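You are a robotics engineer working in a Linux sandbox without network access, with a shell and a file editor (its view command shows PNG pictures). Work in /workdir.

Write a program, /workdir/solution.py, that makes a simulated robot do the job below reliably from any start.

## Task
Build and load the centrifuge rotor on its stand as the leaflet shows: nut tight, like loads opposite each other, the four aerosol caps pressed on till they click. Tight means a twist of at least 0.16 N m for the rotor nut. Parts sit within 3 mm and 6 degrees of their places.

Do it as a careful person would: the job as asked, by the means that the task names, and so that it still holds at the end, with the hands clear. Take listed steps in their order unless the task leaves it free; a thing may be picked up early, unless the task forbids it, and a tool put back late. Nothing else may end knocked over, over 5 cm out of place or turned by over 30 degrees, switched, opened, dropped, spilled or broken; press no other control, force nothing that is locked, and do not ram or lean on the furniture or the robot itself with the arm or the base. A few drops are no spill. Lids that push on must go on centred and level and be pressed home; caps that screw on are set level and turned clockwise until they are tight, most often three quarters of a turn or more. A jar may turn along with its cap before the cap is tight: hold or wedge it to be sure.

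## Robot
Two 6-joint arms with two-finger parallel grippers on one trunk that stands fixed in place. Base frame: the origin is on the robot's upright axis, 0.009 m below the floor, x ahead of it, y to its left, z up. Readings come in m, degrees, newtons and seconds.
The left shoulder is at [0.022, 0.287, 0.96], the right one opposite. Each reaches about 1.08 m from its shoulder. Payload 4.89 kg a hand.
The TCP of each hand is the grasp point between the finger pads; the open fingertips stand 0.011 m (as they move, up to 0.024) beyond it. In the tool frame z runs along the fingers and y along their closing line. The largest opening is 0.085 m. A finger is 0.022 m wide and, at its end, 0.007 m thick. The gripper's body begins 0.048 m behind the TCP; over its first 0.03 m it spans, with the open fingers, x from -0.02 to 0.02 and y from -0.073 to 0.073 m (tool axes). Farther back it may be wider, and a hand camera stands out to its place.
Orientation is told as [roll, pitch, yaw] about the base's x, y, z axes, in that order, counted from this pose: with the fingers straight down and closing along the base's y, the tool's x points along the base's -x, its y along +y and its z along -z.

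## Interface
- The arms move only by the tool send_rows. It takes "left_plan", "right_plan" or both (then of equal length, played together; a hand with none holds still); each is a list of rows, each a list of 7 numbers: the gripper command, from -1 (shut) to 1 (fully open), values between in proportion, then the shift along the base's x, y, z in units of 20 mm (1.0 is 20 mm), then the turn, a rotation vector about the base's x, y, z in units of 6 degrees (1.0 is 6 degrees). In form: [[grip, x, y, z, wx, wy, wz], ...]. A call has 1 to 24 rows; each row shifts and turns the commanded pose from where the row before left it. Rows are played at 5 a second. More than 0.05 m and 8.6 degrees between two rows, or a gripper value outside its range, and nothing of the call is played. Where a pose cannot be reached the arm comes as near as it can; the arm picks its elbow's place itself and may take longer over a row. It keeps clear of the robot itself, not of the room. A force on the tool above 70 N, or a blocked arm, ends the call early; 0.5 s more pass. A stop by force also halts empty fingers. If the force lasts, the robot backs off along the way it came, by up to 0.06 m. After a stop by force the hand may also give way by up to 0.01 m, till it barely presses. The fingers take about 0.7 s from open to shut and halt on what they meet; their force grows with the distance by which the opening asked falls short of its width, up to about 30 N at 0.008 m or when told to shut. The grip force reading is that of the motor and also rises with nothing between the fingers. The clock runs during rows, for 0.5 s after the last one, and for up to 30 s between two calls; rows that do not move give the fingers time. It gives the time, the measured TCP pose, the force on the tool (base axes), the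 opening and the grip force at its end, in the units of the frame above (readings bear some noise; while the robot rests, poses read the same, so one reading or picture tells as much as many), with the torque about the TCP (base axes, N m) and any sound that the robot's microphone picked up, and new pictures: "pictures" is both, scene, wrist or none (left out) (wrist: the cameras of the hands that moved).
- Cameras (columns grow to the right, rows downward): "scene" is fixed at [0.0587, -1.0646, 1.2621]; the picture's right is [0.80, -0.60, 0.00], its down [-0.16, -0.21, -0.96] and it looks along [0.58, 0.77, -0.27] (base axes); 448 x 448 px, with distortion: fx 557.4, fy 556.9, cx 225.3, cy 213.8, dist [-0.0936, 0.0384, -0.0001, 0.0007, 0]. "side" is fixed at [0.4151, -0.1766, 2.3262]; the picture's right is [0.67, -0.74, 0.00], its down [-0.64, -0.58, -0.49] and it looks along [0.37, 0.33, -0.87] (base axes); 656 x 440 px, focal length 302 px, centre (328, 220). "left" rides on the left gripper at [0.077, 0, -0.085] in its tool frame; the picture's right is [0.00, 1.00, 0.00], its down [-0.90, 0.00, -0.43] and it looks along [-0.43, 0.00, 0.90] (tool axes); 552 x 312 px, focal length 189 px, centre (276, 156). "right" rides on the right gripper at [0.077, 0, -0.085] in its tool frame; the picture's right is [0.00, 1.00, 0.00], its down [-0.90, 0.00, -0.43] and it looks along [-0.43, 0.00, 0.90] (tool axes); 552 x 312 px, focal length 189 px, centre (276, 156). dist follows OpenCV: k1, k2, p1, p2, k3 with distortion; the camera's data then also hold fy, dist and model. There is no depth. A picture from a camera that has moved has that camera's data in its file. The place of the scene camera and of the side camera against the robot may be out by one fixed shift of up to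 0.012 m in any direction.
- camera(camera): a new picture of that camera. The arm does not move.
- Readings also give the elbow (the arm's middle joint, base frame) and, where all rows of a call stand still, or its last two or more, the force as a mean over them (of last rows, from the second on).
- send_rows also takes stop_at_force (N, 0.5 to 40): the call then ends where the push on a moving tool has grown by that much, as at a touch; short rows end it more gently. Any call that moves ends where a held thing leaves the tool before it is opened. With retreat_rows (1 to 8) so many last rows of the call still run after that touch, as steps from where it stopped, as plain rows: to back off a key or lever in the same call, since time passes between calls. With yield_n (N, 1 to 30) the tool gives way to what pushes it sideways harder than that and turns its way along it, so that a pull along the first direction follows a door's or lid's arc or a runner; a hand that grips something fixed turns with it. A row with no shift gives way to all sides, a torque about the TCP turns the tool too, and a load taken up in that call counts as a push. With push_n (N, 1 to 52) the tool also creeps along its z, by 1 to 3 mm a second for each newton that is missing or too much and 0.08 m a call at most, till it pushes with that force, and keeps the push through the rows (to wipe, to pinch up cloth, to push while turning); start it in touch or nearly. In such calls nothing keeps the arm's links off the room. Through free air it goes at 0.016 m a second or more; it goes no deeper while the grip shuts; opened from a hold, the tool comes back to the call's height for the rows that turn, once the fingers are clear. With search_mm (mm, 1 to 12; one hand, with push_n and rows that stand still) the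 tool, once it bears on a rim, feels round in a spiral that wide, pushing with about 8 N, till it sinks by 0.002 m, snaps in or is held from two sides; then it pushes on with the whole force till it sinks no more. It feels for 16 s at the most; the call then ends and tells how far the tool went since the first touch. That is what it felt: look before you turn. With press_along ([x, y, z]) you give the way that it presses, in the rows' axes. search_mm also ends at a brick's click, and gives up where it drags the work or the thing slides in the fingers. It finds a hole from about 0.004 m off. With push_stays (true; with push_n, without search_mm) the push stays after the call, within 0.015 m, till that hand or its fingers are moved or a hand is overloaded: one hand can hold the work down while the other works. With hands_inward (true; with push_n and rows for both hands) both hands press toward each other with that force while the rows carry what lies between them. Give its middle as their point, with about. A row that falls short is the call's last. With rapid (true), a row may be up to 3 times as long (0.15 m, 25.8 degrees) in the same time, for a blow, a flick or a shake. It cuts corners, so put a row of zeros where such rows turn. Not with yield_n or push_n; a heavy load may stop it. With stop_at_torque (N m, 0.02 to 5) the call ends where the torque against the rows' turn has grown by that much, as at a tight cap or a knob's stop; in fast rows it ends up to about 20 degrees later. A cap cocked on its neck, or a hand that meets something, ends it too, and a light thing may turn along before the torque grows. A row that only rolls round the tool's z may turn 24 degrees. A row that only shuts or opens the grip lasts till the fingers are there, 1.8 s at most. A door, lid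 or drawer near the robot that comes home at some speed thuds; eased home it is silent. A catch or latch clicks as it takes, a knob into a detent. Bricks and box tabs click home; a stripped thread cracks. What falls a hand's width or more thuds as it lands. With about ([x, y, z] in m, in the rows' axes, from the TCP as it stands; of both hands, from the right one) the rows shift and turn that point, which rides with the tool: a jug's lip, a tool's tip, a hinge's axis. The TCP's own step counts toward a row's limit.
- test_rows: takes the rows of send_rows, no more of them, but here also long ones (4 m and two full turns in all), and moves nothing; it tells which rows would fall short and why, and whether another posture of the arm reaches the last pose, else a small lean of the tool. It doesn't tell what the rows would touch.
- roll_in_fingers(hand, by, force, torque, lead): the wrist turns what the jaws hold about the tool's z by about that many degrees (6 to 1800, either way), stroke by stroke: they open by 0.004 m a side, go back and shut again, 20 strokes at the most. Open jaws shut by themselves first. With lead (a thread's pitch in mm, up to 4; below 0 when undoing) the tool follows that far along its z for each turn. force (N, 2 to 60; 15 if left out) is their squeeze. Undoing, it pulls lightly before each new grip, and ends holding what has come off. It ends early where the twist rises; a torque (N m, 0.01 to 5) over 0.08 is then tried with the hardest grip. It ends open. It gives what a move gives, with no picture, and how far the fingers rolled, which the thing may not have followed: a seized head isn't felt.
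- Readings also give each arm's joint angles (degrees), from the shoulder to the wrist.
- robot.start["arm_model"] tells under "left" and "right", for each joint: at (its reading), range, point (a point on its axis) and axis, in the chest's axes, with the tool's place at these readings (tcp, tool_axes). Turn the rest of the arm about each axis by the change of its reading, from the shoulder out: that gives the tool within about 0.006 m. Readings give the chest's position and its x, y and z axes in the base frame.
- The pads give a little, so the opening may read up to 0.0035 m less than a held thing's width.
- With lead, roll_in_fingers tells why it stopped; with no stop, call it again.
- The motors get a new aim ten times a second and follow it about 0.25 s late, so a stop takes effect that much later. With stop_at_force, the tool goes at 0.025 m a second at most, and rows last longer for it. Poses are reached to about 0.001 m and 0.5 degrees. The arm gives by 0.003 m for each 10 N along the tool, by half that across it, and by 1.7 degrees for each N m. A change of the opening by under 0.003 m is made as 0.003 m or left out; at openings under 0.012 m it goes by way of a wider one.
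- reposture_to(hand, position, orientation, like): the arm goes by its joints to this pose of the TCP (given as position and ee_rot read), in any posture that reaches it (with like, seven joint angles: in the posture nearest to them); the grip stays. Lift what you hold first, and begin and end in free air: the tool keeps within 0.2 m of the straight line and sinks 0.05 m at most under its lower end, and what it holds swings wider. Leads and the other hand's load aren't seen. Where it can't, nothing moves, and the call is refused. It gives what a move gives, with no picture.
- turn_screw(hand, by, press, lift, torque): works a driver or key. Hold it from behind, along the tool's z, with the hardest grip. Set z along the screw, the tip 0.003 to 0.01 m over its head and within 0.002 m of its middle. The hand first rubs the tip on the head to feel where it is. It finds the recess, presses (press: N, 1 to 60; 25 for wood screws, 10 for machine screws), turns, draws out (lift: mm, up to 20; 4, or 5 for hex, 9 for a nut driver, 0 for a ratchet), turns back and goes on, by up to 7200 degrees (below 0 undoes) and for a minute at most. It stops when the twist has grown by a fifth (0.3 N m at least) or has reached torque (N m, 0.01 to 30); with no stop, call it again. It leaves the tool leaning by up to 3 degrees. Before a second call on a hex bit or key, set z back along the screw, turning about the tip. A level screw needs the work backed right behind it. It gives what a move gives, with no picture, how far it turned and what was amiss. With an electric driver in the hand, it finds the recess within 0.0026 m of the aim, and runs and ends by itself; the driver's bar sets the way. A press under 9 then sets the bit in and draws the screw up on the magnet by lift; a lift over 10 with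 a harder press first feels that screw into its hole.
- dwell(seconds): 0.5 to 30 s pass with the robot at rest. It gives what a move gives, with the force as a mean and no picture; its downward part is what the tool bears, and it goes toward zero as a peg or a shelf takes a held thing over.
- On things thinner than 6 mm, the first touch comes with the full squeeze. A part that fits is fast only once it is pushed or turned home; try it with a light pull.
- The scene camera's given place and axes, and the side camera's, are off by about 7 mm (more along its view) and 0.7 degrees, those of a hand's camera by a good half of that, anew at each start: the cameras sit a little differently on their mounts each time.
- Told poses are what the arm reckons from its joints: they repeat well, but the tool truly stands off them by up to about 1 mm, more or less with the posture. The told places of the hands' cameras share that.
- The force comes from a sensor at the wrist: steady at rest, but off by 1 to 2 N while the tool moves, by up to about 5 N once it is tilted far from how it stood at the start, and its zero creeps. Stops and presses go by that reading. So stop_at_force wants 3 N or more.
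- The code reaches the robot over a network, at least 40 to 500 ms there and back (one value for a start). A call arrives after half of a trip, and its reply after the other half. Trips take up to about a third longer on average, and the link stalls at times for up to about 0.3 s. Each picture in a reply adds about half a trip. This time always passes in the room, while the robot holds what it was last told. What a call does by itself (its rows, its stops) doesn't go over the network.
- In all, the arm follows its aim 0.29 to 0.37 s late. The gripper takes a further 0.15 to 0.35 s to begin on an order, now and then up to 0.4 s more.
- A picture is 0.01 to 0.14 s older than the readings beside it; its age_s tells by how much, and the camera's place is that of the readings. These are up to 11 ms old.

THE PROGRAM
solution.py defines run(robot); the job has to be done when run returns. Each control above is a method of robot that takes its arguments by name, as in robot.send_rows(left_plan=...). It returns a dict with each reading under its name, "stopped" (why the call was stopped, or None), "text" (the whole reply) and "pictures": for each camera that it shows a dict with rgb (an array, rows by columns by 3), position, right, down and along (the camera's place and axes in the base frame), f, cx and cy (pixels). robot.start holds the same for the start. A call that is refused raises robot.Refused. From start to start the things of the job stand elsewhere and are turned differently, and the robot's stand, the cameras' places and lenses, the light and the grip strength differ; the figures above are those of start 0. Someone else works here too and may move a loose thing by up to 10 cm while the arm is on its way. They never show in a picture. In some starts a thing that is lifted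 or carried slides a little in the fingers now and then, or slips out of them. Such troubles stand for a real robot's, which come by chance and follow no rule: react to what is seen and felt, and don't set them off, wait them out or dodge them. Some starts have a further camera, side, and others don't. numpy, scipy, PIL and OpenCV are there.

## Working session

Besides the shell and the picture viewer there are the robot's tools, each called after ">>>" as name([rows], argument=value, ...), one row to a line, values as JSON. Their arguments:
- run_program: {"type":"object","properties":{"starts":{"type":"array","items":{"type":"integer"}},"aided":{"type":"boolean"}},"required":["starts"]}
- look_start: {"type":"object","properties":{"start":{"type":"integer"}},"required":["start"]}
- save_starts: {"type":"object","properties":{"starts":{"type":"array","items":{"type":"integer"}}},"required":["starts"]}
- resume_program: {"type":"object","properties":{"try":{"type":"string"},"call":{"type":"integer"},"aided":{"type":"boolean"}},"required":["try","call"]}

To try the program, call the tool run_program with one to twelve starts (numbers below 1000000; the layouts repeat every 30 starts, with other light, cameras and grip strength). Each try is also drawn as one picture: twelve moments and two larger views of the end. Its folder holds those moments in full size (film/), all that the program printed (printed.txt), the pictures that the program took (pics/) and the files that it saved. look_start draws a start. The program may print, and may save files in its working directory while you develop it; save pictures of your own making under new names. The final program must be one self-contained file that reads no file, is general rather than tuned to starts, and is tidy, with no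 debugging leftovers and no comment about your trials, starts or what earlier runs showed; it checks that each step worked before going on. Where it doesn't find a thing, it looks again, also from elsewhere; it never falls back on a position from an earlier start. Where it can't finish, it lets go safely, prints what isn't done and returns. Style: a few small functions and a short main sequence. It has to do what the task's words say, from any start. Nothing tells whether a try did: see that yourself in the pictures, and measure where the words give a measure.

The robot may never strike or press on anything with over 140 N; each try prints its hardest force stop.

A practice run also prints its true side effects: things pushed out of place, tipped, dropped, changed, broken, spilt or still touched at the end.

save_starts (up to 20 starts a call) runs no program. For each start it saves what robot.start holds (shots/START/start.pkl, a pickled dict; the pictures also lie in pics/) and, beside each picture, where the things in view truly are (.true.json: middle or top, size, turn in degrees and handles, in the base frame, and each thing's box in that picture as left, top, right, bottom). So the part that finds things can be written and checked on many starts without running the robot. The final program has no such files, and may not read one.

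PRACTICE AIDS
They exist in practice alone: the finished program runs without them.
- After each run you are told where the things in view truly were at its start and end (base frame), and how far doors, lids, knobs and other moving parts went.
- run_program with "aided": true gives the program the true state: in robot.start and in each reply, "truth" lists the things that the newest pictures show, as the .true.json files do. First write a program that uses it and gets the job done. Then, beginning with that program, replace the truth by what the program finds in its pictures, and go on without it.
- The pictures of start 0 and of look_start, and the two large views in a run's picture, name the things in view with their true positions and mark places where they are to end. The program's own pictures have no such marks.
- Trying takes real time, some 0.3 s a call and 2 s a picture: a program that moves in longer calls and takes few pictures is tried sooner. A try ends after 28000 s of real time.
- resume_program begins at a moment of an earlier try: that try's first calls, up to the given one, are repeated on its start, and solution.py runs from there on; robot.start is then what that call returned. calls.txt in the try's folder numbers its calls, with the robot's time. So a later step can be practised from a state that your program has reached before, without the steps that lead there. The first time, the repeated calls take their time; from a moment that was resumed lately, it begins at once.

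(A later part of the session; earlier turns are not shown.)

View /workdir/view/a.png

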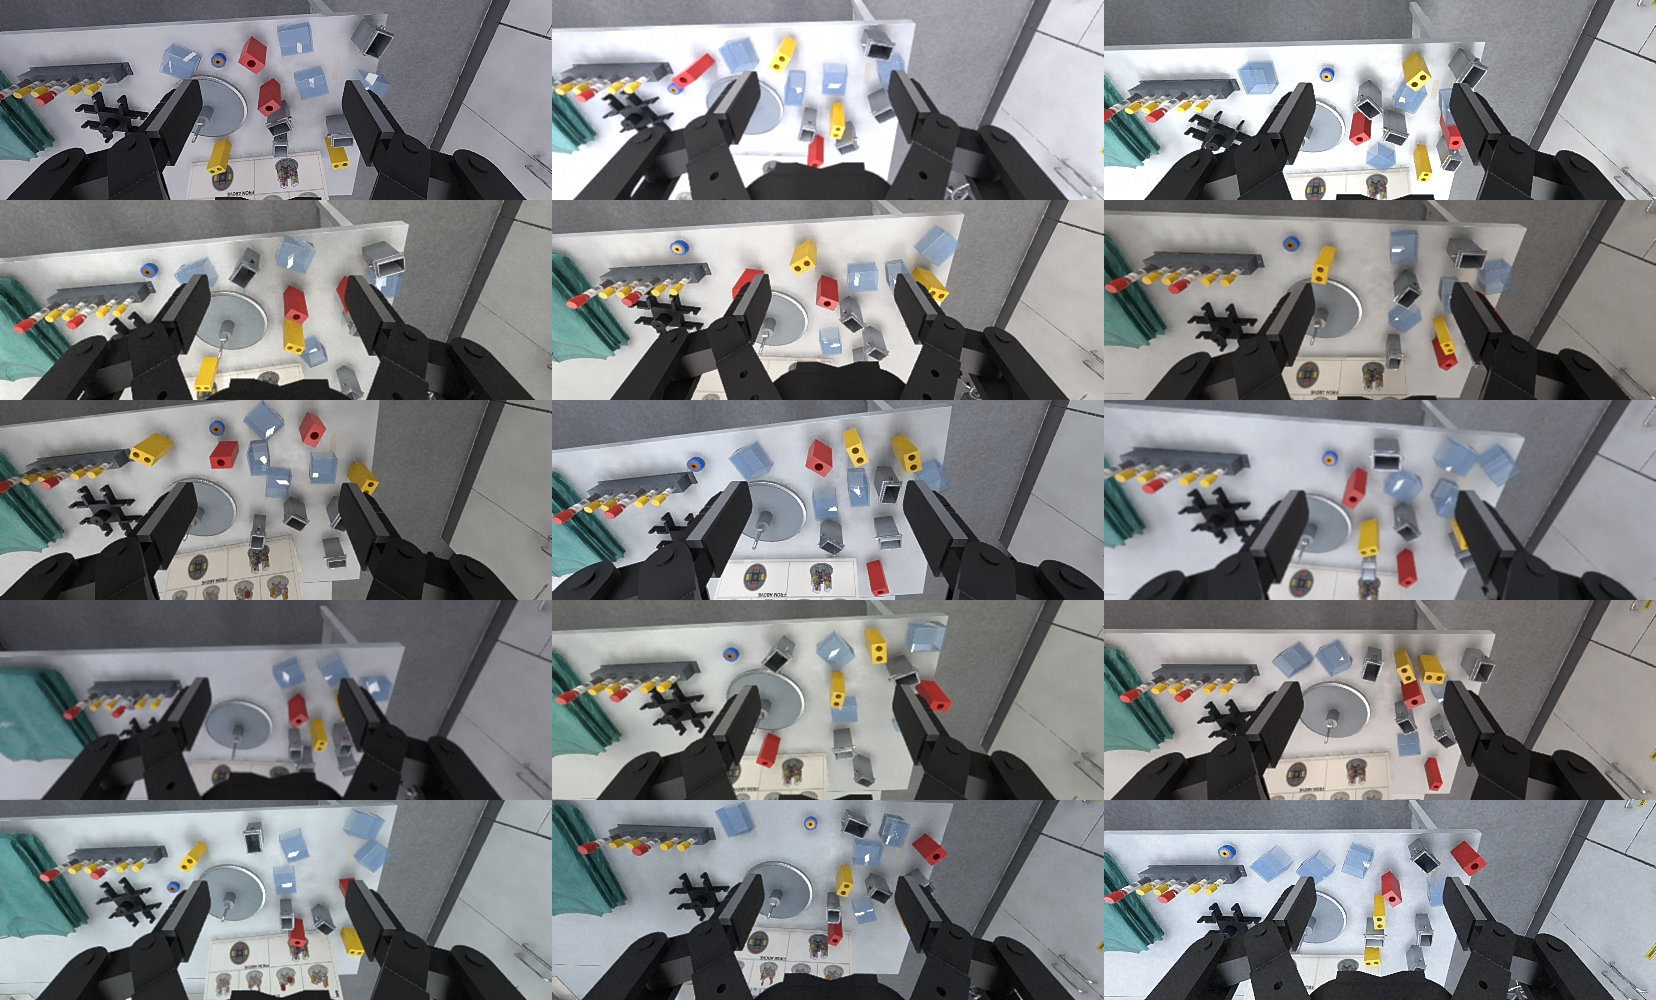

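```bash
cd /workdir && python3 - <<'E'
import json,glob,collections,numpy as np,pickle
for s in range(30):
    th={}
    d=pickle.load(open(f'shots/{s}/start.pkl','rb'))
    for f in glob.glob(f'/workdir/shots/{s}/pics/*.true.json'):
        for t in json.load(open(f))['things']:
            th[(t['name'],tuple(t.get('centre',t.get('top',[]))))]=t
    L=np.array(d['arm_model']['left']['point'][0][:2]);R=np.array(d['arm_model']['right']['point'][0][:2])
    o=''
    far=[]
    for k,t in sorted(th.items()):
        c=np.array(t['centre'][:2]); dl=np.linalg.norm(c-L);dr=np.linalg.norm(c-R)
        if 'stand' in k[0] or 'cross' in k[0]: o+=f" {k[0][6:]} {c} y{t['yaw']:.0f} L{dl:.2f} R{dr:.2f}"
        elif 'sample' not in k[0]: far.append(round(dl,2))
        else: ry=t['yaw']
    p=d['pictures']['left']
    cam=np.array(p['position'])-d['left_position']
    print(s,o,'rack',ry,'far',[float(x) for x in sorted(far)[-3:]],np.round(cam,3),np.round(p['along'],2))
print(L,R)
E
```

```text
0  cross [ 0.89  -0.305] y-100 L1.10 R0.84 stand [ 0.849 -0.04 ] y-86 L0.91 R0.88 rack -86.0 far [0.91, 0.92, 1.03] [-0.078 -0.     0.084] [ 0.43  0.   -0.9 ]
1  cross [ 0.912 -0.339] y-161 L1.14 R0.86 stand [ 0.889 -0.026] y-89 L0.94 R0.92 rack -89.0 far [0.9, 0.93, 1.0] [-0.078 -0.     0.085] [ 0.43 -0.   -0.9 ]
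2  cross [ 0.915 -0.226] y-125 L1.07 R0.88 stand [0.879 0.032] y-87 L0.91 R0.94 rack -88.0 far [0.8, 0.89, 0.92] [-0.078  0.     0.085] [ 0.43 -0.   -0.9 ]
3  cross [ 0.943 -0.044] y112 L1.00 R0.96 stand [0.883 0.209] y-84 L0.85 R1.04 rack -84.0 far [0.83, 1.03, 1.06] [-0.078 -0.     0.085] [ 0.43 -0.   -0.9 ]
4  cross [ 0.887 -0.359] y-99 L1.14 R0.83 stand [ 0.911 -0.073] y-1 L0.98 R0.92 rack -87.0 far [0.86, 0.93, 1.03] [-0.077 -0.     0.083] [ 0.43 -0.   -0.9 ]
5  cross [ 0.897 -0.236] y86 L1.06 R0.86 stand [0.834 0.049] y-86 L0.86 R0.91 rack -92.0 far [0.9, 0.91, 0.92] [-0.078  0.     0.085] [ 0.43 -0.   -0.9 ]
6  cross [ 0.963 -0.239] y94 L1.12 R0.92 stand [0.956 0.03 ] y92 L0.98 R1.00 rack -83.0 far [0.89, 0.97, 1.04] [-0.078 -0.     0.084] [ 0.43  0.   -0.9 ]
7  cross [ 0.927 -0.193] y178 L1.06 R0.90 stand [0.838 0.054] y-83 L0.86 R0.91 rack -83.0 far [0.82, 0.85, 1.01] [-0.078 -0.     0.085] [ 0.43 -0.   -0.9 ]
8  cross [ 0.861 -0.321] y-174 L1.09 R0.81 stand [ 0.897 -0.088] y-98 L0.98 R0.90 rack -94.0 far [0.91, 0.99, 1.0] [-0.078  0.     0.085] [ 0.43  0.   -0.9 ]
9  cross [ 0.979 -0.167] y93 L1.09 R0.95 stand [0.924 0.131] y163 L0.91 R1.02 rack -88.0 far [0.91, 0.98, 0.99] [-0.078 -0.     0.085] [ 0.43 -0.   -0.9 ]
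10  cross [ 0.852 -0.245] y100 L1.03 R0.81 stand [0.826 0.009] y-86 L0.87 R0.88 rack -87.0 far [0.92, 1.01, 1.04] [-0.078  0.     0.084] [ 0.43  0.   -0.9 ]
11  cross [ 0.906 -0.213] y-82 L1.06 R0.87 stand [0.861 0.101] y-96 L0.86 R0.96 rack -90.0 far [0.8, 0.85, 1.05] [-0.078 -0.     0.084] [ 0.43  0.   -0.9 ]
12  cross [ 0.878 -0.286] y105 L1.08 R0.83 stand [0.849 0.033] y-83 L0.88 R0.91 rack -88.0 far [0.87, 0.93, 0.96] [-0.078 -0.     0.084] [ 0.43 -0.   -0.9 ]
13  cross [ 0.88  -0.265] y-176 L1.07 R0.83 stand [ 0.856 -0.032] y171 L0.92 R0.89 rack -91.0 far [0.84, 0.87, 0.95] [-0.078  0.     0.085] [ 0.43  0.   -0.9 ]
14  cross [ 0.94  -0.284] y-1 L1.13 R0.89 stand [ 0.906 -0.041] y-87 L0.96 R0.93 rack -90.0 far [0.91, 0.98, 1.01] [-0.078 -0.001  0.085] [ 0.43  0.   -0.9 ]
15  cross [ 0.911 -0.17 ] y95 L1.04 R0.89 stand [0.857 0.106] y28 L0.86 R0.95 rack -83.0 far [0.83, 0.91, 0.95] [-0.078 -0.     0.084] [ 0.43  0.   -0.9 ]
16  cross [ 0.885 -0.25 ] y172 L1.06 R0.84 stand [ 0.805 -0.002] y167 L0.86 R0.85 rack -90.0 far [0.91, 0.93, 1.03] [-0.078 -0.     0.085] [ 0.43  0.   -0.9 ]
17  cross [ 0.911 -0.27 ] y-81 L1.10 R0.86 stand [0.831 0.021] y-83 L0.87 R0.89 rack -83.0 far [0.92, 0.93, 1.02] [-0.078 -0.     0.085] [ 0.43  0.   -0.9 ]
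18  cross [ 0.872 -0.121] y-89 L0.98 R0.87 stand [0.832 0.133] y-159 L0.82 R0.95 rack -87.0 far [0.87, 0.9, 0.92] [-0.078  0.     0.085] [ 0.43 -0.   -0.9 ]
19  cross [ 0.882 -0.103] y95 L0.97 R0.88 stand [0.893 0.125] y-1 L0.88 R1.00 rack -87.0 far [0.86, 0.92, 1.06] [-0.078 -0.     0.084] [ 0.43 -0.   -0.9 ]
20  cross [ 0.897 -0.345] y-5 L1.13 R0.84 stand [ 0.887 -0.088] y-4 L0.97 R0.89 rack -86.0 far [0.87, 0.97, 0.99] [-0.078  0.     0.085] [ 0.43 -0.   -0.9 ]
21  cross [ 0.945 -0.168] y-158 L1.06 R0.92 stand [0.901 0.096] y-88 L0.90 R0.99 rack -87.0 far [0.91, 0.92, 0.99] [-0.078 -0.     0.084] [ 0.43  0.   -0.9 ]
22  cross [ 0.908 -0.149] y180 L1.02 R0.89 stand [0.856 0.113] y-81 L0.85 R0.96 rack -84.0 far [0.85, 0.87, 0.89] [-0.078 -0.     0.085] [ 0.43  0.   -0.9 ]
23  cross [ 0.873 -0.384] y103 L1.14 R0.81 stand [ 0.86  -0.137] y-96 L0.97 R0.85 rack -96.0 far [0.94, 0.95, 1.04] [-0.078  0.     0.085] [ 0.43 -0.   -0.9 ]
24  cross [ 0.882 -0.478] y166 L1.22 R0.82 stand [ 0.872 -0.143] y-100 L0.99 R0.86 rack -97.0 far [0.95, 1.0, 1.01] [-0.078 -0.     0.084] [ 0.43  0.   -0.9 ]
25  cross [ 0.873 -0.268] y-25 L1.07 R0.83 stand [ 0.834 -0.002] y-91 L0.88 R0.88 rack -91.0 far [0.95, 0.95, 1.02] [-0.078 -0.     0.085] [ 0.43  0.   -0.9 ]
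26  cross [ 0.885 -0.206] y-84 L1.04 R0.85 stand [0.822 0.069] y-76 L0.84 R0.91 rack -85.0 far [0.85, 0.85, 0.89] [-0.078 -0.     0.085] [ 0.43 -0.   -0.9 ]
27  cross [ 0.914 -0.302] y131 L1.12 R0.86 stand [ 0.848 -0.012] y-86 L0.90 R0.89 rack -86.0 far [0.95, 0.99, 1.0] [-0.078  0.     0.084] [ 0.43  0.   -0.9 ]
28  cross [ 0.871 -0.292] y-138 L1.08 R0.82 stand [ 0.828 -0.031] y-90 L0.89 R0.86 rack -89.0 far [0.88, 0.93, 0.99] [-0.078 -0.     0.084] [ 0.43 -0.   -0.9 ]
29  cross [ 0.874 -0.293] y-69 L1.08 R0.82 stand [0.856 0.017] y-87 L0.89 R0.91 rack -89.0 far [0.91, 0.95, 1.05] [-0.078 -0.     0.084] [ 0.43 -0.   -0.9 ]
[0.06 0.42] [ 0.06 -0.42]
```

>>> look_start(start=3)

```text
time: 0.0
left_position: [0.5359, 0.3391, 1.0488]
left_ee_rot: [0.0, 0.0, 0.0]
left_force: [0.0, 0.0, 0.0]
left_moment: [0.0, 0.0, 0.0]
left_opening: 0.0851
left_grasp_force: 0.0
left_joint angles: [-6.4, -2.3, 0.0, 106.1, 103.8, 90.0, -6.4]
left_elbow: [0.044, 0.4111, 1.385]
right_position: [0.5514, -0.1017, 1.0717]
right_ee_rot: [0.0, 0.0, 0.0]
right_force: [0.0, 0.0, 0.0]
right_moment: [0.0, 0.0, 0.0]
right_opening: 0.0851
right_grasp_force: 0.0
right_joint angles: [19.7, 11.3, 0.0, 88.0, 99.3, 90.0, 19.7]
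right_elbow: [0.1361, -0.3849, 1.3769]
chest position: [0.0001, -0.0, 0.9601]
chest axes: [[1.0, 0.0, 0.0], [0.0, 1.0, 0.0], [0.0, 0.0, 1.0]]
pictures: runs/003_start3/pics/000_scene.png, runs/003_start3/pics/000_right.png, runs/003_start3/pics/000_left.png, runs/003_start3/pics/000_side.png
```

```bash
cd /workdir && python3 -c "
from PIL import Image
a=Image.open('runs/003_start3/pics/000_scene.png').resize((896,896),Image.LANCZOS)
b=Image.open('shots/3/pics/000_scene.png').resize((896,896),Image.LANCZOS)
W=Image.new('RGB',(1792,896));W.paste(a,(0,0));W.paste(b,(896,0));W.save('view/a.png')"
```

```text
(no output)
```

View /workdir/view/a.png

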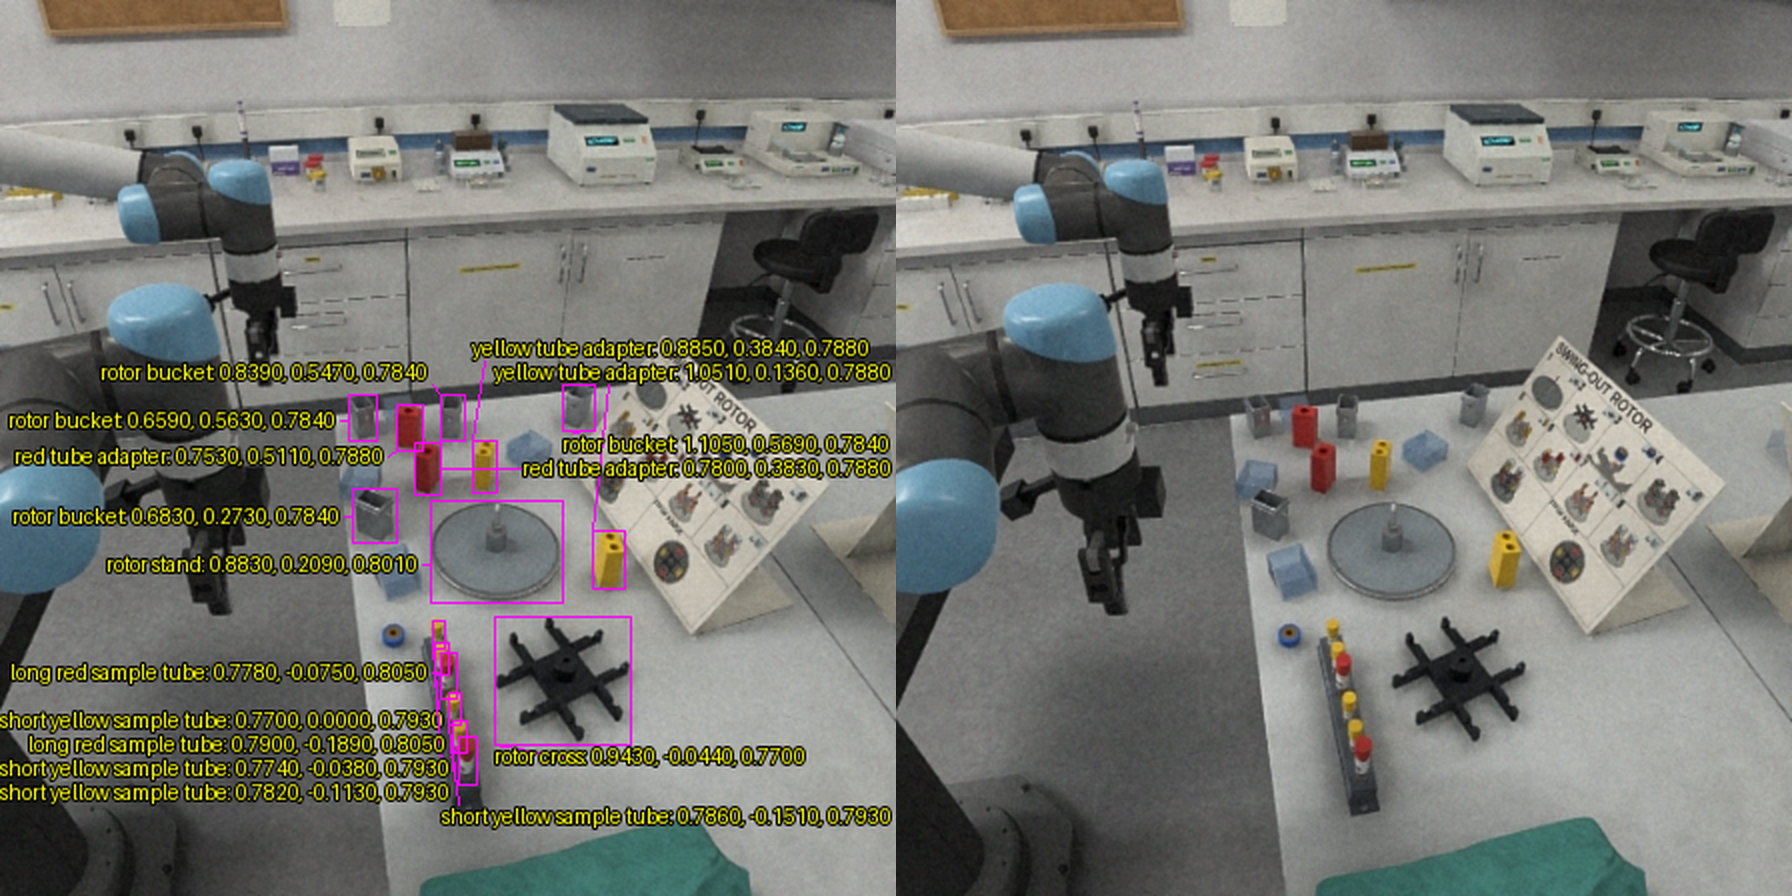

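```bash
cd /workdir && cat > dev/base.py <<'E'
import pickle, time
import numpy as np, cv2
from scipy.spatial.transform import Rotation as Rot
DOWN = np.diag([-1.0, 1.0, -1.0])
UP = np.array([0.0, 0.0, 1.0])
SIDE = {"left": 1.0, "right": -1.0}
def unit(v):
    v = np.asarray(v, float); return v / np.linalg.norm(v)
def rot(axis, deg):
    return Rot.from_rotvec(unit(axis) * np.radians(deg)).as_matrix()
def wrap(a, period=360.0):
    return (a + period / 2) % period - period / 2
def joints(hand, p, R):
    s = SIDE[hand]
    M = np.diag([1.0, s, 1.0])
    p = M @ p - [0.06, 0.42, 0.96]; z = M @ R[:, 2]; x = M @ R[:, 0]
    w = p - 0.242 * z
    d = np.hypot(w[0], w[1])
    if d < 0.2: return None
    head = np.arctan2(w[1], w[0]) + np.arcsin(0.134 / d)
    u = np.array([np.cos(head), np.sin(head), 0]); n = np.array([-u[1], u[0], 0])
    a = np.cross(z, n)
    if np.linalg.norm(a) < 0.1: return None
    a = unit(a)
    w1 = w - 0.1 * a
    r, h = w1 @ u, w1[2]
    c = (r * r + h * h - 0.425 ** 2 - 0.392 ** 2) / (2 * 0.425 * 0.392)
    if abs(c) > 1: return None
    q3 = np.arccos(c)
    q2 = np.arctan2(r, h) - np.arctan2(0.392 * np.sin(q3), 0.425 + 0.392 * c)
    q4 = q2 + q3 + np.arctan2(a[2], a @ u)
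    q5 = np.arccos(-z @ n)
    q6 = np.arctan2(-np.cross(-a, x) @ z, -a @ x)
    return np.degrees([-head, q2, q3, q4, q5, q6])
CAM_P = np.array([0.077, 0, -0.085])
CAM_R = np.array([[0, 1, 0], [-0.9025, 0, -0.4307], [-0.4307, 0, 0.9025]]).T
class Arm:
    def __init__(self, robot, hand):
        self.robot, self.hand = robot, hand
        self.grip = 1.0
        self.take(robot.start)
    def take(self, r):
        h = self.hand
        self.r = r
        if h + "_position" not in r: return r
        self.p = np.array(r[h + "_position"])
        self.R = Rot.from_euler("xyz", r[h + "_ee_rot"], degrees=True).as_matrix() @ DOWN
        self.f = np.array(r[h + "_force"]); self.m = np.array(r[h + "_moment"])
        self.opening = r[h + "_opening"]
        return r
    def rows(self, rows, **kw):
        return self.take(self.robot.send_rows(**{self.hand + "_plan": [[float(v) for v in r] for r in rows]}, **kw))
    def move(self, p, R=None, step=0.04, turn=8.0, **kw):
        R = self.R if R is None else R
        for _ in range(4):
            d = np.asarray(p) - self.p
            w = Rot.from_matrix(R @ self.R.T).as_rotvec(degrees=True)
            n = int(max(1, np.ceil(np.linalg.norm(d) / step), np.ceil(np.linalg.norm(w) / turn)))
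            r = self.rows([[self.grip, *(d / n / 0.02), *(w / n / 6)]] * min(n, 24), **kw)
            if n <= 24 or r["stopped"]: break
        return r
    def set_grip(self, g, n=1):
        self.grip = g
        return self.rows([[g, 0, 0, 0, 0, 0, 0]] * n)
    def shoot(self, name):
        r = self.robot.camera(camera=self.hand)
        pic = dict(r["pictures"][self.hand]); pic.update(p=self.p, R=self.R, hand=self.hand, truth=r.get("truth"), opening=self.opening)
        pickle.dump(pic, open(name + ".pkl", "wb"))
        return pic
def view_pose(hand, target, dist, elev, azim=None, row=110, flip=0):
    """tool pose that has the target at the given picture row"""
    target = np.asarray(target, float)
    if azim is None:
        b = target[:2] - [0.06, 0.42 * SIDE[hand]]; azim = np.degrees(np.arctan2(b[1], b[0]))
    off = 25.5 + np.degrees(np.arctan((row - 156) / 189.3))
    tilt = (90 - elev) - off * (1 if not flip else -1)
    R = rot(UP, azim) @ rot([0, 1, 0], -tilt) @ rot(UP, flip) @ DOWN
    ray = R @ CAM_R @ unit([0, (row - 156) / 189.3, 1])
    return target - dist * ray - R @ CAM_P, R
E
python3 - <<'E'
import sys; sys.path.insert(0,'/workdir/dev')
from base import *
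d=pickle.load(open('/workdir/shots/0/start.pkl','rb'))
def fk(m,q):
    q=[q[0],q[1],0,*q[2:]]
    T=np.eye(4)
    for a,p,q0,qq in zip(m['axis'],m['point'],m['at'],q):
        if not any(a): continue
        A=np.eye(4);A[:3,:3]=rot(a,qq-q0);A[:3,3]=p-A[:3,:3]@p;T=T@A
    return T[:3,:3]@m['tcp']+T[:3,3]+[0,0,0.96],T[:3,:3]@np.array(m['tool_axes']).T
for h in SIDE:
    for q in ([10,30,60,120,70,40],[-20,50,30,100,120,-140]):
        p,R=fk(d['arm_model'][h],q); print(h,joints(h,p,R).round(1))
for h,t,dist,el in [('left',(1.17,0.06,0.88),0.2,25),('left',(0.849,-0.04,0.82),0.14,40),('right',(0.89,-0.305,0.77),0.16,60),('right',(0.849,-0.04,0.82),0.14,40)]:
  for row in (110,60):
    p,R=view_pose(h,t,dist,el,row=row); print(p.round(3),R[:,2].round(2),joints(h,p,R))
E
```

```text
left [ 10.  30.  60. 120.  70.  40.]
left [ -20.   50.   30.  100.  120. -140.]
right [ 10.  30.  60. 120.  70.  40.]
right [ -20.    50.    29.9  100.   120.  -140. ]
[1.106 0.081 0.975] [ 0.76 -0.25 -0.6 ] None
[1.101 0.082 1.001] [ 0.87 -0.28 -0.4 ] None
[ 0.854 -0.043  0.891] [ 0.53 -0.31 -0.79] [ 20.2154174   52.97717141  67.04128475 157.74895358  83.82430753
  -7.9154381 ]
[ 0.855 -0.044  0.917] [ 0.68 -0.39 -0.62] [ 19.68610983  52.51068019  73.08597291 176.50984636  81.76900816
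  -6.63323069]
[ 0.909 -0.302  0.852] [ 0.31  0.04 -0.95] [ -1.97653711  50.35858443  67.00271592 135.2682596   86.93940433
  -9.38257099]
[ 0.92  -0.301  0.876] [ 0.52  0.07 -0.85] [ -2.51804868  47.89390499  75.14960211 154.01359621  84.60132862
  -8.90970903]
[ 0.854 -0.037  0.891] [ 0.56  0.27 -0.79] [ 15.16875056  48.38076592  76.18731553 162.25288266  83.50608557
  -8.32958201]
[ 0.855 -0.037  0.917] [ 0.7   0.34 -0.62] [ 14.5811068   48.32232827  81.69285366 180.87411085  81.32006196
  -7.00226985]
```

```bash
cd /workdir && cat > dev/ex1.py <<'E'
def visit(a, name, t, dist, el, az=None, row=110, flip=0):
    p, R = view_pose(a.hand, t, dist, el, az, row, flip)
    q = joints(a.hand, p, R)
    if q is None or q[2] < 12:
        print(name, "unreachable"); return
    if a.p[2] < 0.93 and np.linalg.norm(p[:2]-a.p[:2])>0.05:
        b = unit([*(a.p[:2]-[0.06,0.42*SIDE[a.hand]]),0])
        a.move([*(a.p[:2]-0.02*b[:2]), 0.94])
    if p[2] < 0.93 and np.linalg.norm(p[:2]-a.p[:2])>0.05:
        a.move([*p[:2], 0.94], R)
    r = a.move(p, R)
    print(name, r["stopped"], (1000*(a.p - p)).round(1), q.round(), a.r[a.hand+"_joint angles"], a.r["time"])
    a.shoot(name)
def run(robot):
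    L, Rr = Arm(robot, "left"), Arm(robot, "right")
    print(robot.start.get("truth"))
    visit(L, "cap1", (0.63, 0.21, 0.77), 0.17, 75)
    print(L.r["text"]); print(L.r.keys())
    visit(L, "cap2", (0.63, 0.21, 0.77), 0.15, 40, row=130)
    visit(L, "buck1", (0.624, 0.341, 0.80), 0.14, 85)
    visit(L, "buck2", (0.624, 0.341, 0.79), 0.14, 30, az=-19, row=90)
    visit(L, "nut1", (0.67, 0.015, 0.76), 0.135, 70, row=130)
    visit(L, "stand1", (0.849, -0.04, 0.82), 0.12, 45, row=80)
    visit(L, "leaf1", (1.17, 0.07, 0.88), 0.30, 25, row=110)
    visit(L, "leaf2", (1.17, 0.19, 0.90), 0.23, 20, row=130)
    L.move([0.6, 0.3, 1.05], DOWN)
    visit(Rr, "cross1", (0.89, -0.305, 0.77), 0.18, 75)
    visit(Rr, "cross2", (0.89, -0.305, 0.77), 0.17, 50)
    visit(Rr, "tubes", (0.732, -0.319, 0.82), 0.15, 25, row=70)
    visit(Rr, "stand2", (0.849, -0.04, 0.83), 0.12, 70, row=80)
    visit(Rr, "yel", (0.996, -0.015, 0.83), 0.15, 50, row=120)
    visit(Rr, "leaf3", (1.17, -0.05, 0.90), 0.26, 20, row=130)
E
cat dev/base.py dev/ex1.py > solution.py
```

```text
(no output)
```

>>> run_program(starts=[0], aided=true)

```text
start 0: the program ran to its end; ended at 59 s after 42 calls; force stops 0; side effects: none; picture: runs/004_start0/film.png
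truly, at the start (base frame, m): rotor stand middle [0.849, -0.04, 0.804], turned -86.0 degrees; rotor cross middle [0.89, -0.305, 0.772], turned -100.0 degrees; rotor bucket middle [0.933, 0.159, 0.786], turned -90.0 degrees; yellow tube adapter middle [0.996, -0.015, 0.791], turned 29.0 degrees; short yellow sample tube middle [0.727, -0.243, 0.795], turned -86.0 degrees; short yellow sample tube middle [0.73, -0.281, 0.795], turned -86.0 degrees; rotor bucket middle [0.849, 0.154, 0.786], turned -155.0 degrees; red tube adapter middle [0.66, 0.097, 0.791], turned 141.0 degrees; long red sample tube middle [0.732, -0.319, 0.808], turned -86.0 degrees; rotor bucket middle [0.624, 0.341, 0.786], turned -109.0 degrees; yellow tube adapter middle [0.973, 0.318, 0.791], turned 17.0 degrees; short yellow sample tube middle [0.734, -0.357, 0.795], turned -86.0 degrees; short yellow sample tube middle [0.737, -0.395, 0.795], turned -86.0 degrees; rotor bucket middle [0.895, 0.316, 0.786], turned -173.0 degrees; red tube adapter middle [0.775, 0.131, 0.791], turned -140.0 degrees; long red sample tube middle [0.739, -0.433, 0.808], turned -86.0 degrees
truly, at the end (base frame, m): rotor stand middle [0.849, -0.04, 0.804], turned -86.0 degrees; rotor cross middle [0.89, -0.305, 0.772], turned -100.0 degrees; rotor bucket middle [0.933, 0.159, 0.786], turned -90.0 degrees; yellow tube adapter middle [0.996, -0.015, 0.791], turned 29.0 degrees; short yellow sample tube middle [0.727, -0.243, 0.795], turned -86.0 degrees; short yellow sample tube middle [0.73, -0.281, 0.795], turned -86.0 degrees; rotor bucket middle [0.849, 0.154, 0.786], turned -155.0 degrees; red tube adapter middle [0.66, 0.097, 0.791], turned 141.0 degrees; long red sample tube middle [0.732, -0.319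, 0.808], turned -86.0 degrees; rotor bucket middle [0.624, 0.341, 0.786], turned -109.0 degrees; yellow tube adapter middle [0.973, 0.318, 0.791], turned 17.0 degrees; short yellow sample tube middle [0.734, -0.357, 0.795], turned -86.0 degrees; short yellow sample tube middle [0.737, -0.395, 0.795], turned -86.0 degrees; rotor bucket middle [0.895, 0.316, 0.786], turned -173.0 degrees; red tube adapter middle [0.775, 0.131, 0.791], turned -140.0 degrees; long red sample tube middle [0.739, -0.433, 0.808], turned -86.0 degrees
8.6, 131.1, 89.2, -12.3] 3.2
time: 3.2
left_position: [0.6655, 0.1972, 0.8536]
left_ee_rot: [-0.1, -3.3, -20.2]
left_force: [0.1, 0.4, 0.4]
left_moment: [-0.07, 0.02, 0.01]
left_opening: 0.0853
left_grasp_force: 0.0
left_joint angles: [7.9, 29.3, 0.0, 98.6, 131.1, 89.2, -12.3]
left_elbow: [0.2648, 0.3839, 1.3308]
right_position: [0.5356, -0.3607, 1.0649]
right_ee_rot: [0.1, -0.1, 0.0]
right_force: [-0.4, 0.1, 0.0]
right_moment: [0.0, -0.03, -0.01]
right_opening: 0.0853
right_grasp_force: 0.2
right_joint angles: [-9.2, -3.3, 0.0, 104.7, 101.5, 89.9, -9.2]
right_elbow: [0.0369, -0.4089, 1.384]
left joints allow a turn about the tool's z of: [160.0, -180.0]
chest position: [0.0001, -0.0001, 0.9602]
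chest axes: [[1.0, 0.0, 0.0], [0.0, 1.0, 0.0], [0.0, 0.0, 1.0]]
dict_keys(['stopped', 'text', 'time', 'left_position', 'left_ee_rot', 'left_force', 'left_moment', 'left_opening', 'left_grasp_force', 'left_joint angles', 'left_elbow', 'right_position', 'right_ee_rot', 'right_force', 'right_moment', 'right_opening', 'right_grasp_force', 'right_joint angles', 'right_elbow', "left joints allow a turn about the tool's z of", 'chest position', 'chest axes', 'truth', 'pictures'])
cap2 None [-0.4  0.1  0.6] [  4.  27. 126. 185.  81. -14.] [3.8, 26.9, 0.0, 126.4, 184.6, 81.4, -13.8] 5.1
buck1 None [-0.4 -0.1 -0.3] [ -4.  31.  94. 119.  91. -12.] [-3.8, 31.1, 0.0, 94.3, 118.6, 91.6, -12.0] 10.5
buck2 None [-0.5 -0.1  0. ] [-19.  30. 140. 217.  60. -25.] [-19.1, 30.0, 0.0, 140.2, 217.2, 60.0, -24.9] 14.9
nut1 None [-0.4  0.  -0.3] [ 23.  47.  75. 124.  90. -10.] [23.4, 47.1, 0.0, 74.6, 123.9, 89.6, -10.2] 22.9
stand1 None [-0.2 -0.3  0.1] [ 20.  56.  63. 160.  84.  -7.] [20.4, 56.0, 0.0, 63.1, 160.1, 83.3, -7.6] 29.2
leaf1 None [-0.2  0.2 -0.3] [  8.  58.  46. 158.  82.  -6.] [7.9, 58.3, 0.0, 46.6, 157.8, 82.2, -5.7] 33.0
leaf2 None [ 0.1 -0.4  0.4] [  3.  65.  37. 154.  83.  -6.] [2.6, 64.9, 0.0, 37.4, 154.4, 82.9, -5.7] 34.7
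cross1 None [ 0.3 -1.   0.5] [ -1.  59.  42. 105.  90.  -9.] [-1.1, 59.3, 0.0, 42.0, 104.4, 89.6, -9.1] 42.7
cross2 None [ 0.2 -0.2 -0.5] [ -3.  46.  80. 154.  85.  -9.] [-3.0, 45.6, 0.0, 80.4, 154.0, 84.5, -9.5] 44.7
tubes None [-0.3  0.5  0.3] [ -9.  36. 126. 225.  74.  -8.] [-9.2, 35.7, 0.0, 126.3, 224.9, 74.2, -8.0] 49.2
stand2 None [ 0.6 -0.4 -0.5] [ 17.  61.  40. 117.  87.  -9.] [16.7, 61.6, 0.0, 39.4, 117.0, 87.2, -8.8] 54.8
yel unreachable
leaf3 None [-1.2  0.1  1.1] [  9.  66.  33. 151.  83.  -6.] [9.5, 66.1, 0.0, 33.4, 151.5, 83.3, -5.3] 58.2
```

```bash
cd /workdir && ls runs/004_start0 runs/004_start0/pics | head -70; cat > dev/show.py <<'E'
import sys,pickle,numpy as np,cv2
from PIL import Image
def sheet(ims,cols,scale,out='/workdir/view/a.png'):
    ims=[cv2.resize(i,None,fx=scale,fy=scale,interpolation=cv2.INTER_CUBIC) for i in ims]
    h=max(i.shape[0] for i in ims);w=max(i.shape[1] for i in ims)
    W=np.zeros((h*((len(ims)+cols-1)//cols),w*cols,3),np.uint8)
    for k,i in enumerate(ims): W[k//cols*h:k//cols*h+i.shape[0],k%cols*w:k%cols*w+i.shape[1]]=i
    Image.fromarray(W).save(out)
if __name__=='__main__':
    run,cols,scale,crop=sys.argv[1],int(sys.argv[2]),float(sys.argv[3]),eval(sys.argv[4])
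    ims=[]
    for n in sys.argv[5:]:
        g=1.0
        if ':' in n: n,g=n.split(':');g=float(g)
        im=pickle.load(open(f'{run}/{n}.pkl','rb'))['rgb'] if not n.endswith('png') else np.array(Image.open(f'{run}/{n}').convert('RGB'))
        im=(255*(im/255.)**g).astype(np.uint8)
        ims.append(im[crop[1]:crop[3],crop[0]:crop[2]])
    sheet(ims,cols,scale)
E
python3 dev/show.py runs/004_start0 2 2.5 "(110,0,440,230)" cap1 cap2 buck1 buck2
python3 -c "
import pickle
for n in ['cap1','nut1']:
  for t in pickle.load(open(f'runs/004_start0/{n}.pkl','rb'))['truth']: print(n,t)
"
```

```text
runs/004_start0:
buck1.pkl
buck2.pkl
calls.txt
cap1.pkl
cap2.pkl
cross1.pkl
cross2.pkl
film
film.png
leaf1.pkl
leaf2.pkl
leaf3.pkl
nut1.pkl
pics
printed.txt
solution.py
stand1.pkl
stand2.pkl
tubes.pkl

runs/004_start0/pics:
000_left.json
000_left.png
000_right.json
000_right.png
000_scene.json
000_scene.png
000_side.json
000_side.png
003_left.json
003_left.png
006_left.json
006_left.png
011_left.json
011_left.png
014_left.json
014_left.png
020_left.json
020_left.png
025_left.json
025_left.png
028_left.json
028_left.png
031_left.json
031_left.png
036_right.json
036_right.png
039_right.json
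039_right.png
043_right.json
043_right.png
048_right.json
048_right.png
052_right.json
052_right.png
cap1 {'name': 'rotor stand', 'centre': [0.849, -0.04, 0.804], 'size': [0.216, 0.216, 0.11], 'yaw': -86.0, 'tilt': 0, 'foot_top_z': [0.749, 0.859]}
cap1 {'name': 'rotor cross', 'centre': [0.89, -0.305, 0.772], 'size': [0.176, 0.176, 0.046], 'yaw': -100.0, 'tilt': 0, 'foot_top_z': [0.749, 0.795]}
cap1 {'name': 'rotor bucket', 'centre': [0.933, 0.159, 0.786], 'size': [0.042, 0.07, 0.074], 'yaw': -90.0, 'tilt': 0, 'foot_top_z': [0.749, 0.823]}
cap1 {'name': 'yellow tube adapter', 'centre': [0.996, -0.015, 0.791], 'size': [0.029, 0.045, 0.083], 'yaw': 29.0, 'tilt': 0, 'foot_top_z': [0.749, 0.832]}
cap1 {'name': 'short yellow sample tube', 'centre': [0.727, -0.243, 0.795], 'size': [0.017, 0.017, 0.084], 'yaw': -86.0, 'tilt': 0, 'foot_top_z': [0.753, 0.837]}
cap1 {'name': 'short yellow sample tube', 'centre': [0.73, -0.281, 0.795], 'size': [0.017, 0.017, 0.084], 'yaw': -86.0, 'tilt': 0, 'foot_top_z': [0.753, 0.837]}
cap1 {'name': 'rotor bucket', 'centre': [0.849, 0.154, 0.786], 'size': [0.042, 0.07, 0.074], 'yaw': -155.0, 'tilt': 0, 'foot_top_z': [0.749, 0.823]}
cap1 {'name': 'red tube adapter', 'centre': [0.66, 0.097, 0.791], 'size': [0.029, 0.045, 0.083], 'yaw': 141.0, 'tilt': 0, 'foot_top_z': [0.749, 0.832]}
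cap1 {'name': 'long red sample tube', 'centre': [0.732, -0.319, 0.808], 'size': [0.02, 0.02, 0.109], 'yaw': -86.0, 'tilt': 0, 'foot_top_z': [0.753, 0.862]}
cap1 {'name': 'rotor bucket', 'centre': [0.624, 0.341, 0.786], 'size': [0.042, 0.07, 0.074], 'yaw': -109.0, 'tilt': 0, 'foot_top_z': [0.749, 0.823]}
cap1 {'name': 'yellow tube adapter', 'centre': [0.973, 0.318, 0.791], 'size': [0.029, 0.045, 0.083], 'yaw': 17.0, 'tilt': 0, 'foot_top_z': [0.749, 0.832]}
cap1 {'name': 'short yellow sample tube', 'centre': [0.734, -0.357, 0.795], 'size': [0.017, 0.017, 0.084], 'yaw': -86.0, 'tilt': 0, 'foot_top_z': [0.753, 0.837]}
cap1 {'name': 'short yellow sample tube', 'centre': [0.737, -0.395, 0.795], 'size': [0.017, 0.017, 0.084], 'yaw': -86.0, 'tilt': 0, 'foot_top_z': [0.753, 0.837]}
cap1 {'name': 'rotor bucket', 'centre': [0.895, 0.316, 0.786], 'size': [0.042, 0.07, 0.074], 'yaw': -173.0, 'tilt': 0, 'foot_top_z': [0.749, 0.823]}
cap1 {'name': 'red tube adapter', 'centre': [0.775, 0.131, 0.791], 'size': [0.029, 0.045, 0.083], 'yaw': -140.0, 'tilt': 0, 'foot_top_z': [0.749, 0.832]}
cap1 {'name': 'long red sample tube', 'centre': [0.739, -0.433, 0.808], 'size': [0.02, 0.02, 0.109], 'yaw': -86.0, 'tilt': 0, 'foot_top_z': [0.753, 0.862]}
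nut1 {'name': 'rotor stand', 'centre': [0.849, -0.04, 0.804], 'size': [0.216, 0.216, 0.11], 'yaw': -86.0, 'tilt': 0, 'foot_top_z': [0.749, 0.859]}
nut1 {'name': 'rotor cross', 'centre': [0.89, -0.305, 0.772], 'size': [0.176, 0.176, 0.046], 'yaw': -100.0, 'tilt': 0, 'foot_top_z': [0.749, 0.795]}
nut1 {'name': 'rotor bucket', 'centre': [0.933, 0.159, 0.786], 'size': [0.042, 0.07, 0.074], 'yaw': -90.0, 'tilt': 0, 'foot_top_z': [0.749, 0.823]}
nut1 {'name': 'yellow tube adapter', 'centre': [0.996, -0.015, 0.791], 'size': [0.029, 0.045, 0.083], 'yaw': 29.0, 'tilt': 0, 'foot_top_z': [0.749, 0.832]}
nut1 {'name': 'short yellow sample tube', 'centre': [0.727, -0.243, 0.795], 'size': [0.017, 0.017, 0.084], 'yaw': -86.0, 'tilt': 0, 'foot_top_z': [0.753, 0.837]}
nut1 {'name': 'short yellow sample tube', 'centre': [0.73, -0.281, 0.795], 'size': [0.017, 0.017, 0.084], 'yaw': -86.0, 'tilt': 0, 'foot_top_z': [0.753, 0.837]}
nut1 {'name': 'rotor bucket', 'centre': [0.849, 0.154, 0.786], 'size': [0.042, 0.07, 0.074], 'yaw': -155.0, 'tilt': 0, 'foot_top_z': [0.749, 0.823]}
nut1 {'name': 'red tube adapter', 'centre': [0.66, 0.097, 0.791], 'size': [0.029, 0.045, 0.083], 'yaw': 141.0, 'tilt': 0, 'foot_top_z': [0.749, 0.832]}
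nut1 {'name': 'long red sample tube', 'centre': [0.732, -0.319, 0.808], 'size': [0.02, 0.02, 0.109], 'yaw': -86.0, 'tilt': 0, 'foot_top_z': [0.753, 0.862]}
nut1 {'name': 'rotor bucket', 'centre': [0.624, 0.341, 0.786], 'size': [0.042, 0.07, 0.074], 'yaw': -109.0, 'tilt': 0, 'foot_top_z': [0.749, 0.823]}
nut1 {'name': 'yellow tube adapter', 'centre': [0.973, 0.318, 0.791], 'size': [0.029, 0.045, 0.083], 'yaw': 17.0, 'tilt': 0, 'foot_top_z': [0.749, 0.832]}
nut1 {'name': 'short yellow sample tube', 'centre': [0.734, -0.357, 0.795], 'size': [0.017, 0.017, 0.084], 'yaw': -86.0, 'tilt': 0, 'foot_top_z': [0.753, 0.837]}
nut1 {'name': 'short yellow sample tube', 'centre': [0.737, -0.395, 0.795], 'size': [0.017, 0.017, 0.084], 'yaw': -86.0, 'tilt': 0, 'foot_top_z': [0.753, 0.837]}
nut1 {'name': 'rotor bucket', 'centre': [0.895, 0.316, 0.786], 'size': [0.042, 0.07, 0.074], 'yaw': -173.0, 'tilt': 0, 'foot_top_z': [0.749, 0.823]}
nut1 {'name': 'red tube adapter', 'centre': [0.775, 0.131, 0.791], 'size': [0.029, 0.045, 0.083], 'yaw': -140.0, 'tilt': 0, 'foot_top_z': [0.749, 0.832]}
nut1 {'name': 'long red sample tube', 'centre': [0.739, -0.433, 0.808], 'size': [0.02, 0.02, 0.109], 'yaw': -86.0, 'tilt': 0, 'foot_top_z': [0.753, 0.862]}
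```

View /workdir/view/a.png

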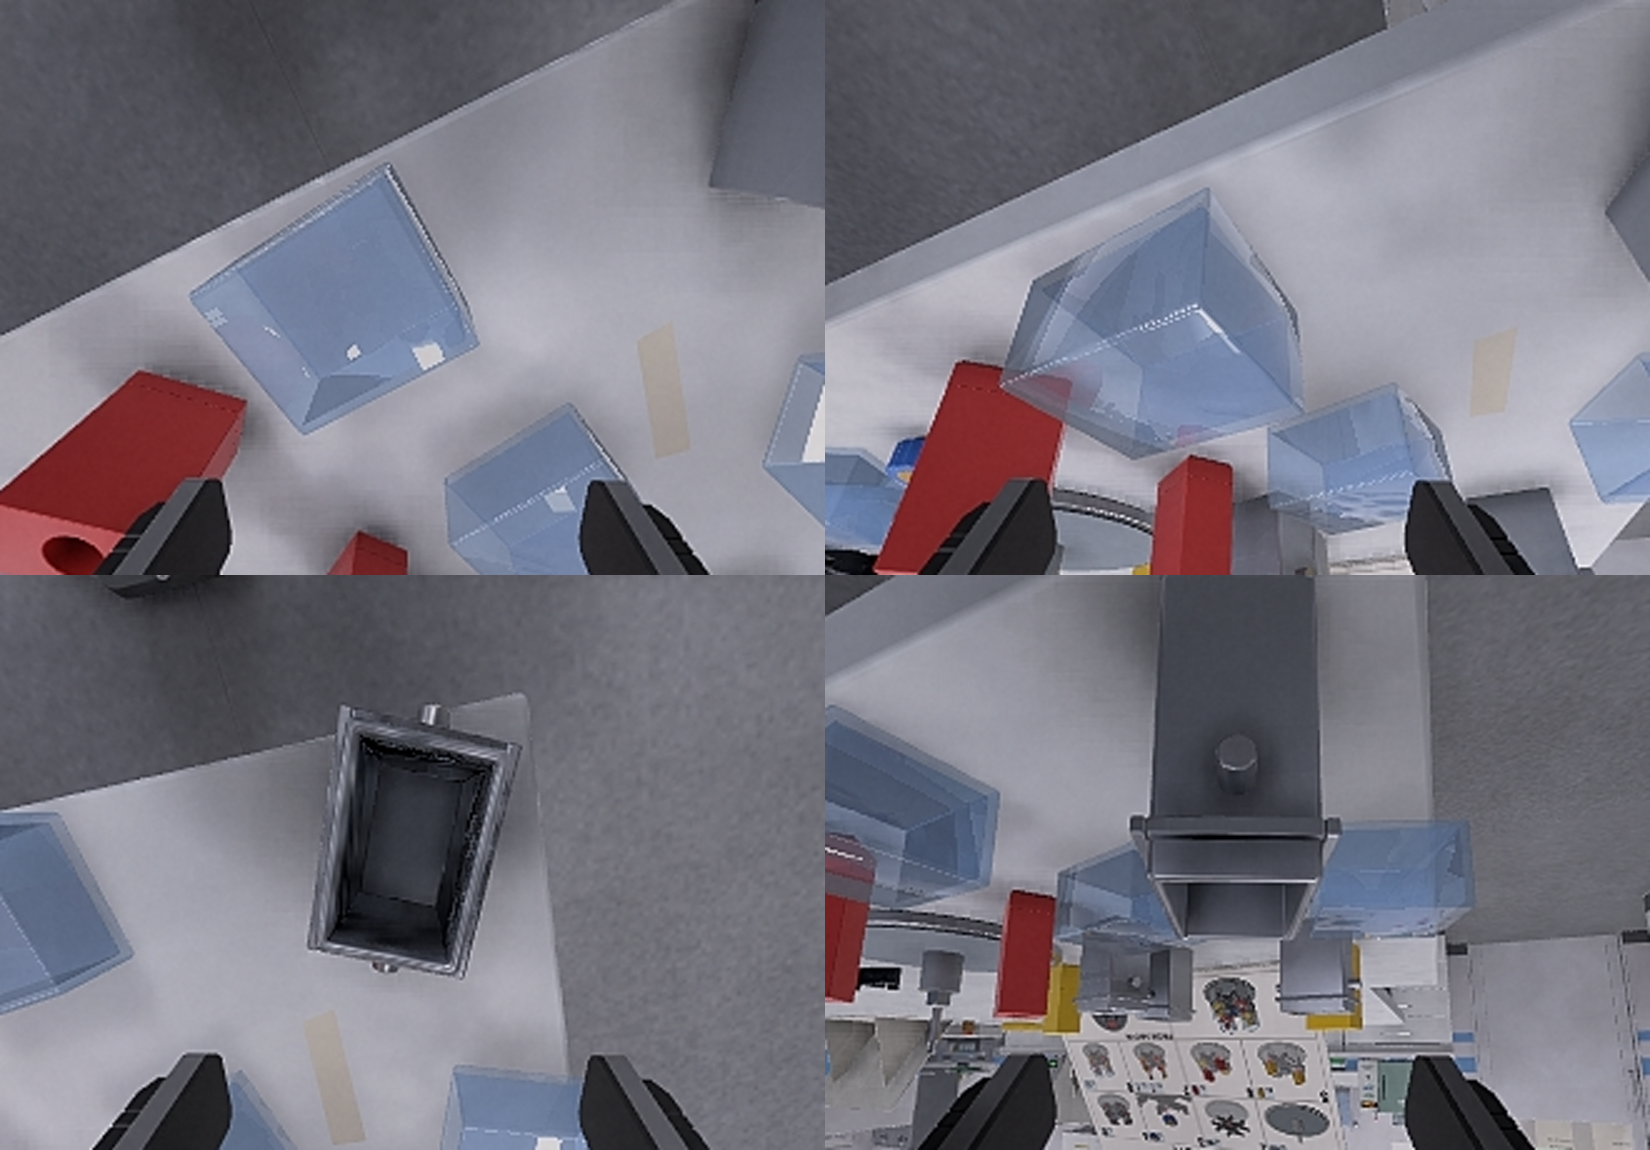

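```bash
cd /workdir && python3 dev/show.py runs/004_start0 3 2.3 "(156,0,396,230)" nut1 stand1 stand2 cross1:0.5 cross2:0.5 tubes; python3 - <<'E'
import sys;sys.path.insert(0,'dev')
from show import *
ims=[pickle.load(open(f'runs/004_start0/{n}.pkl','rb'))['rgb'][:250,60:492][::-1,::-1] for n in ['leaf2','leaf3']]
sheet(ims,1,3,'view/b.png')
E
```

```text
(no output)
```

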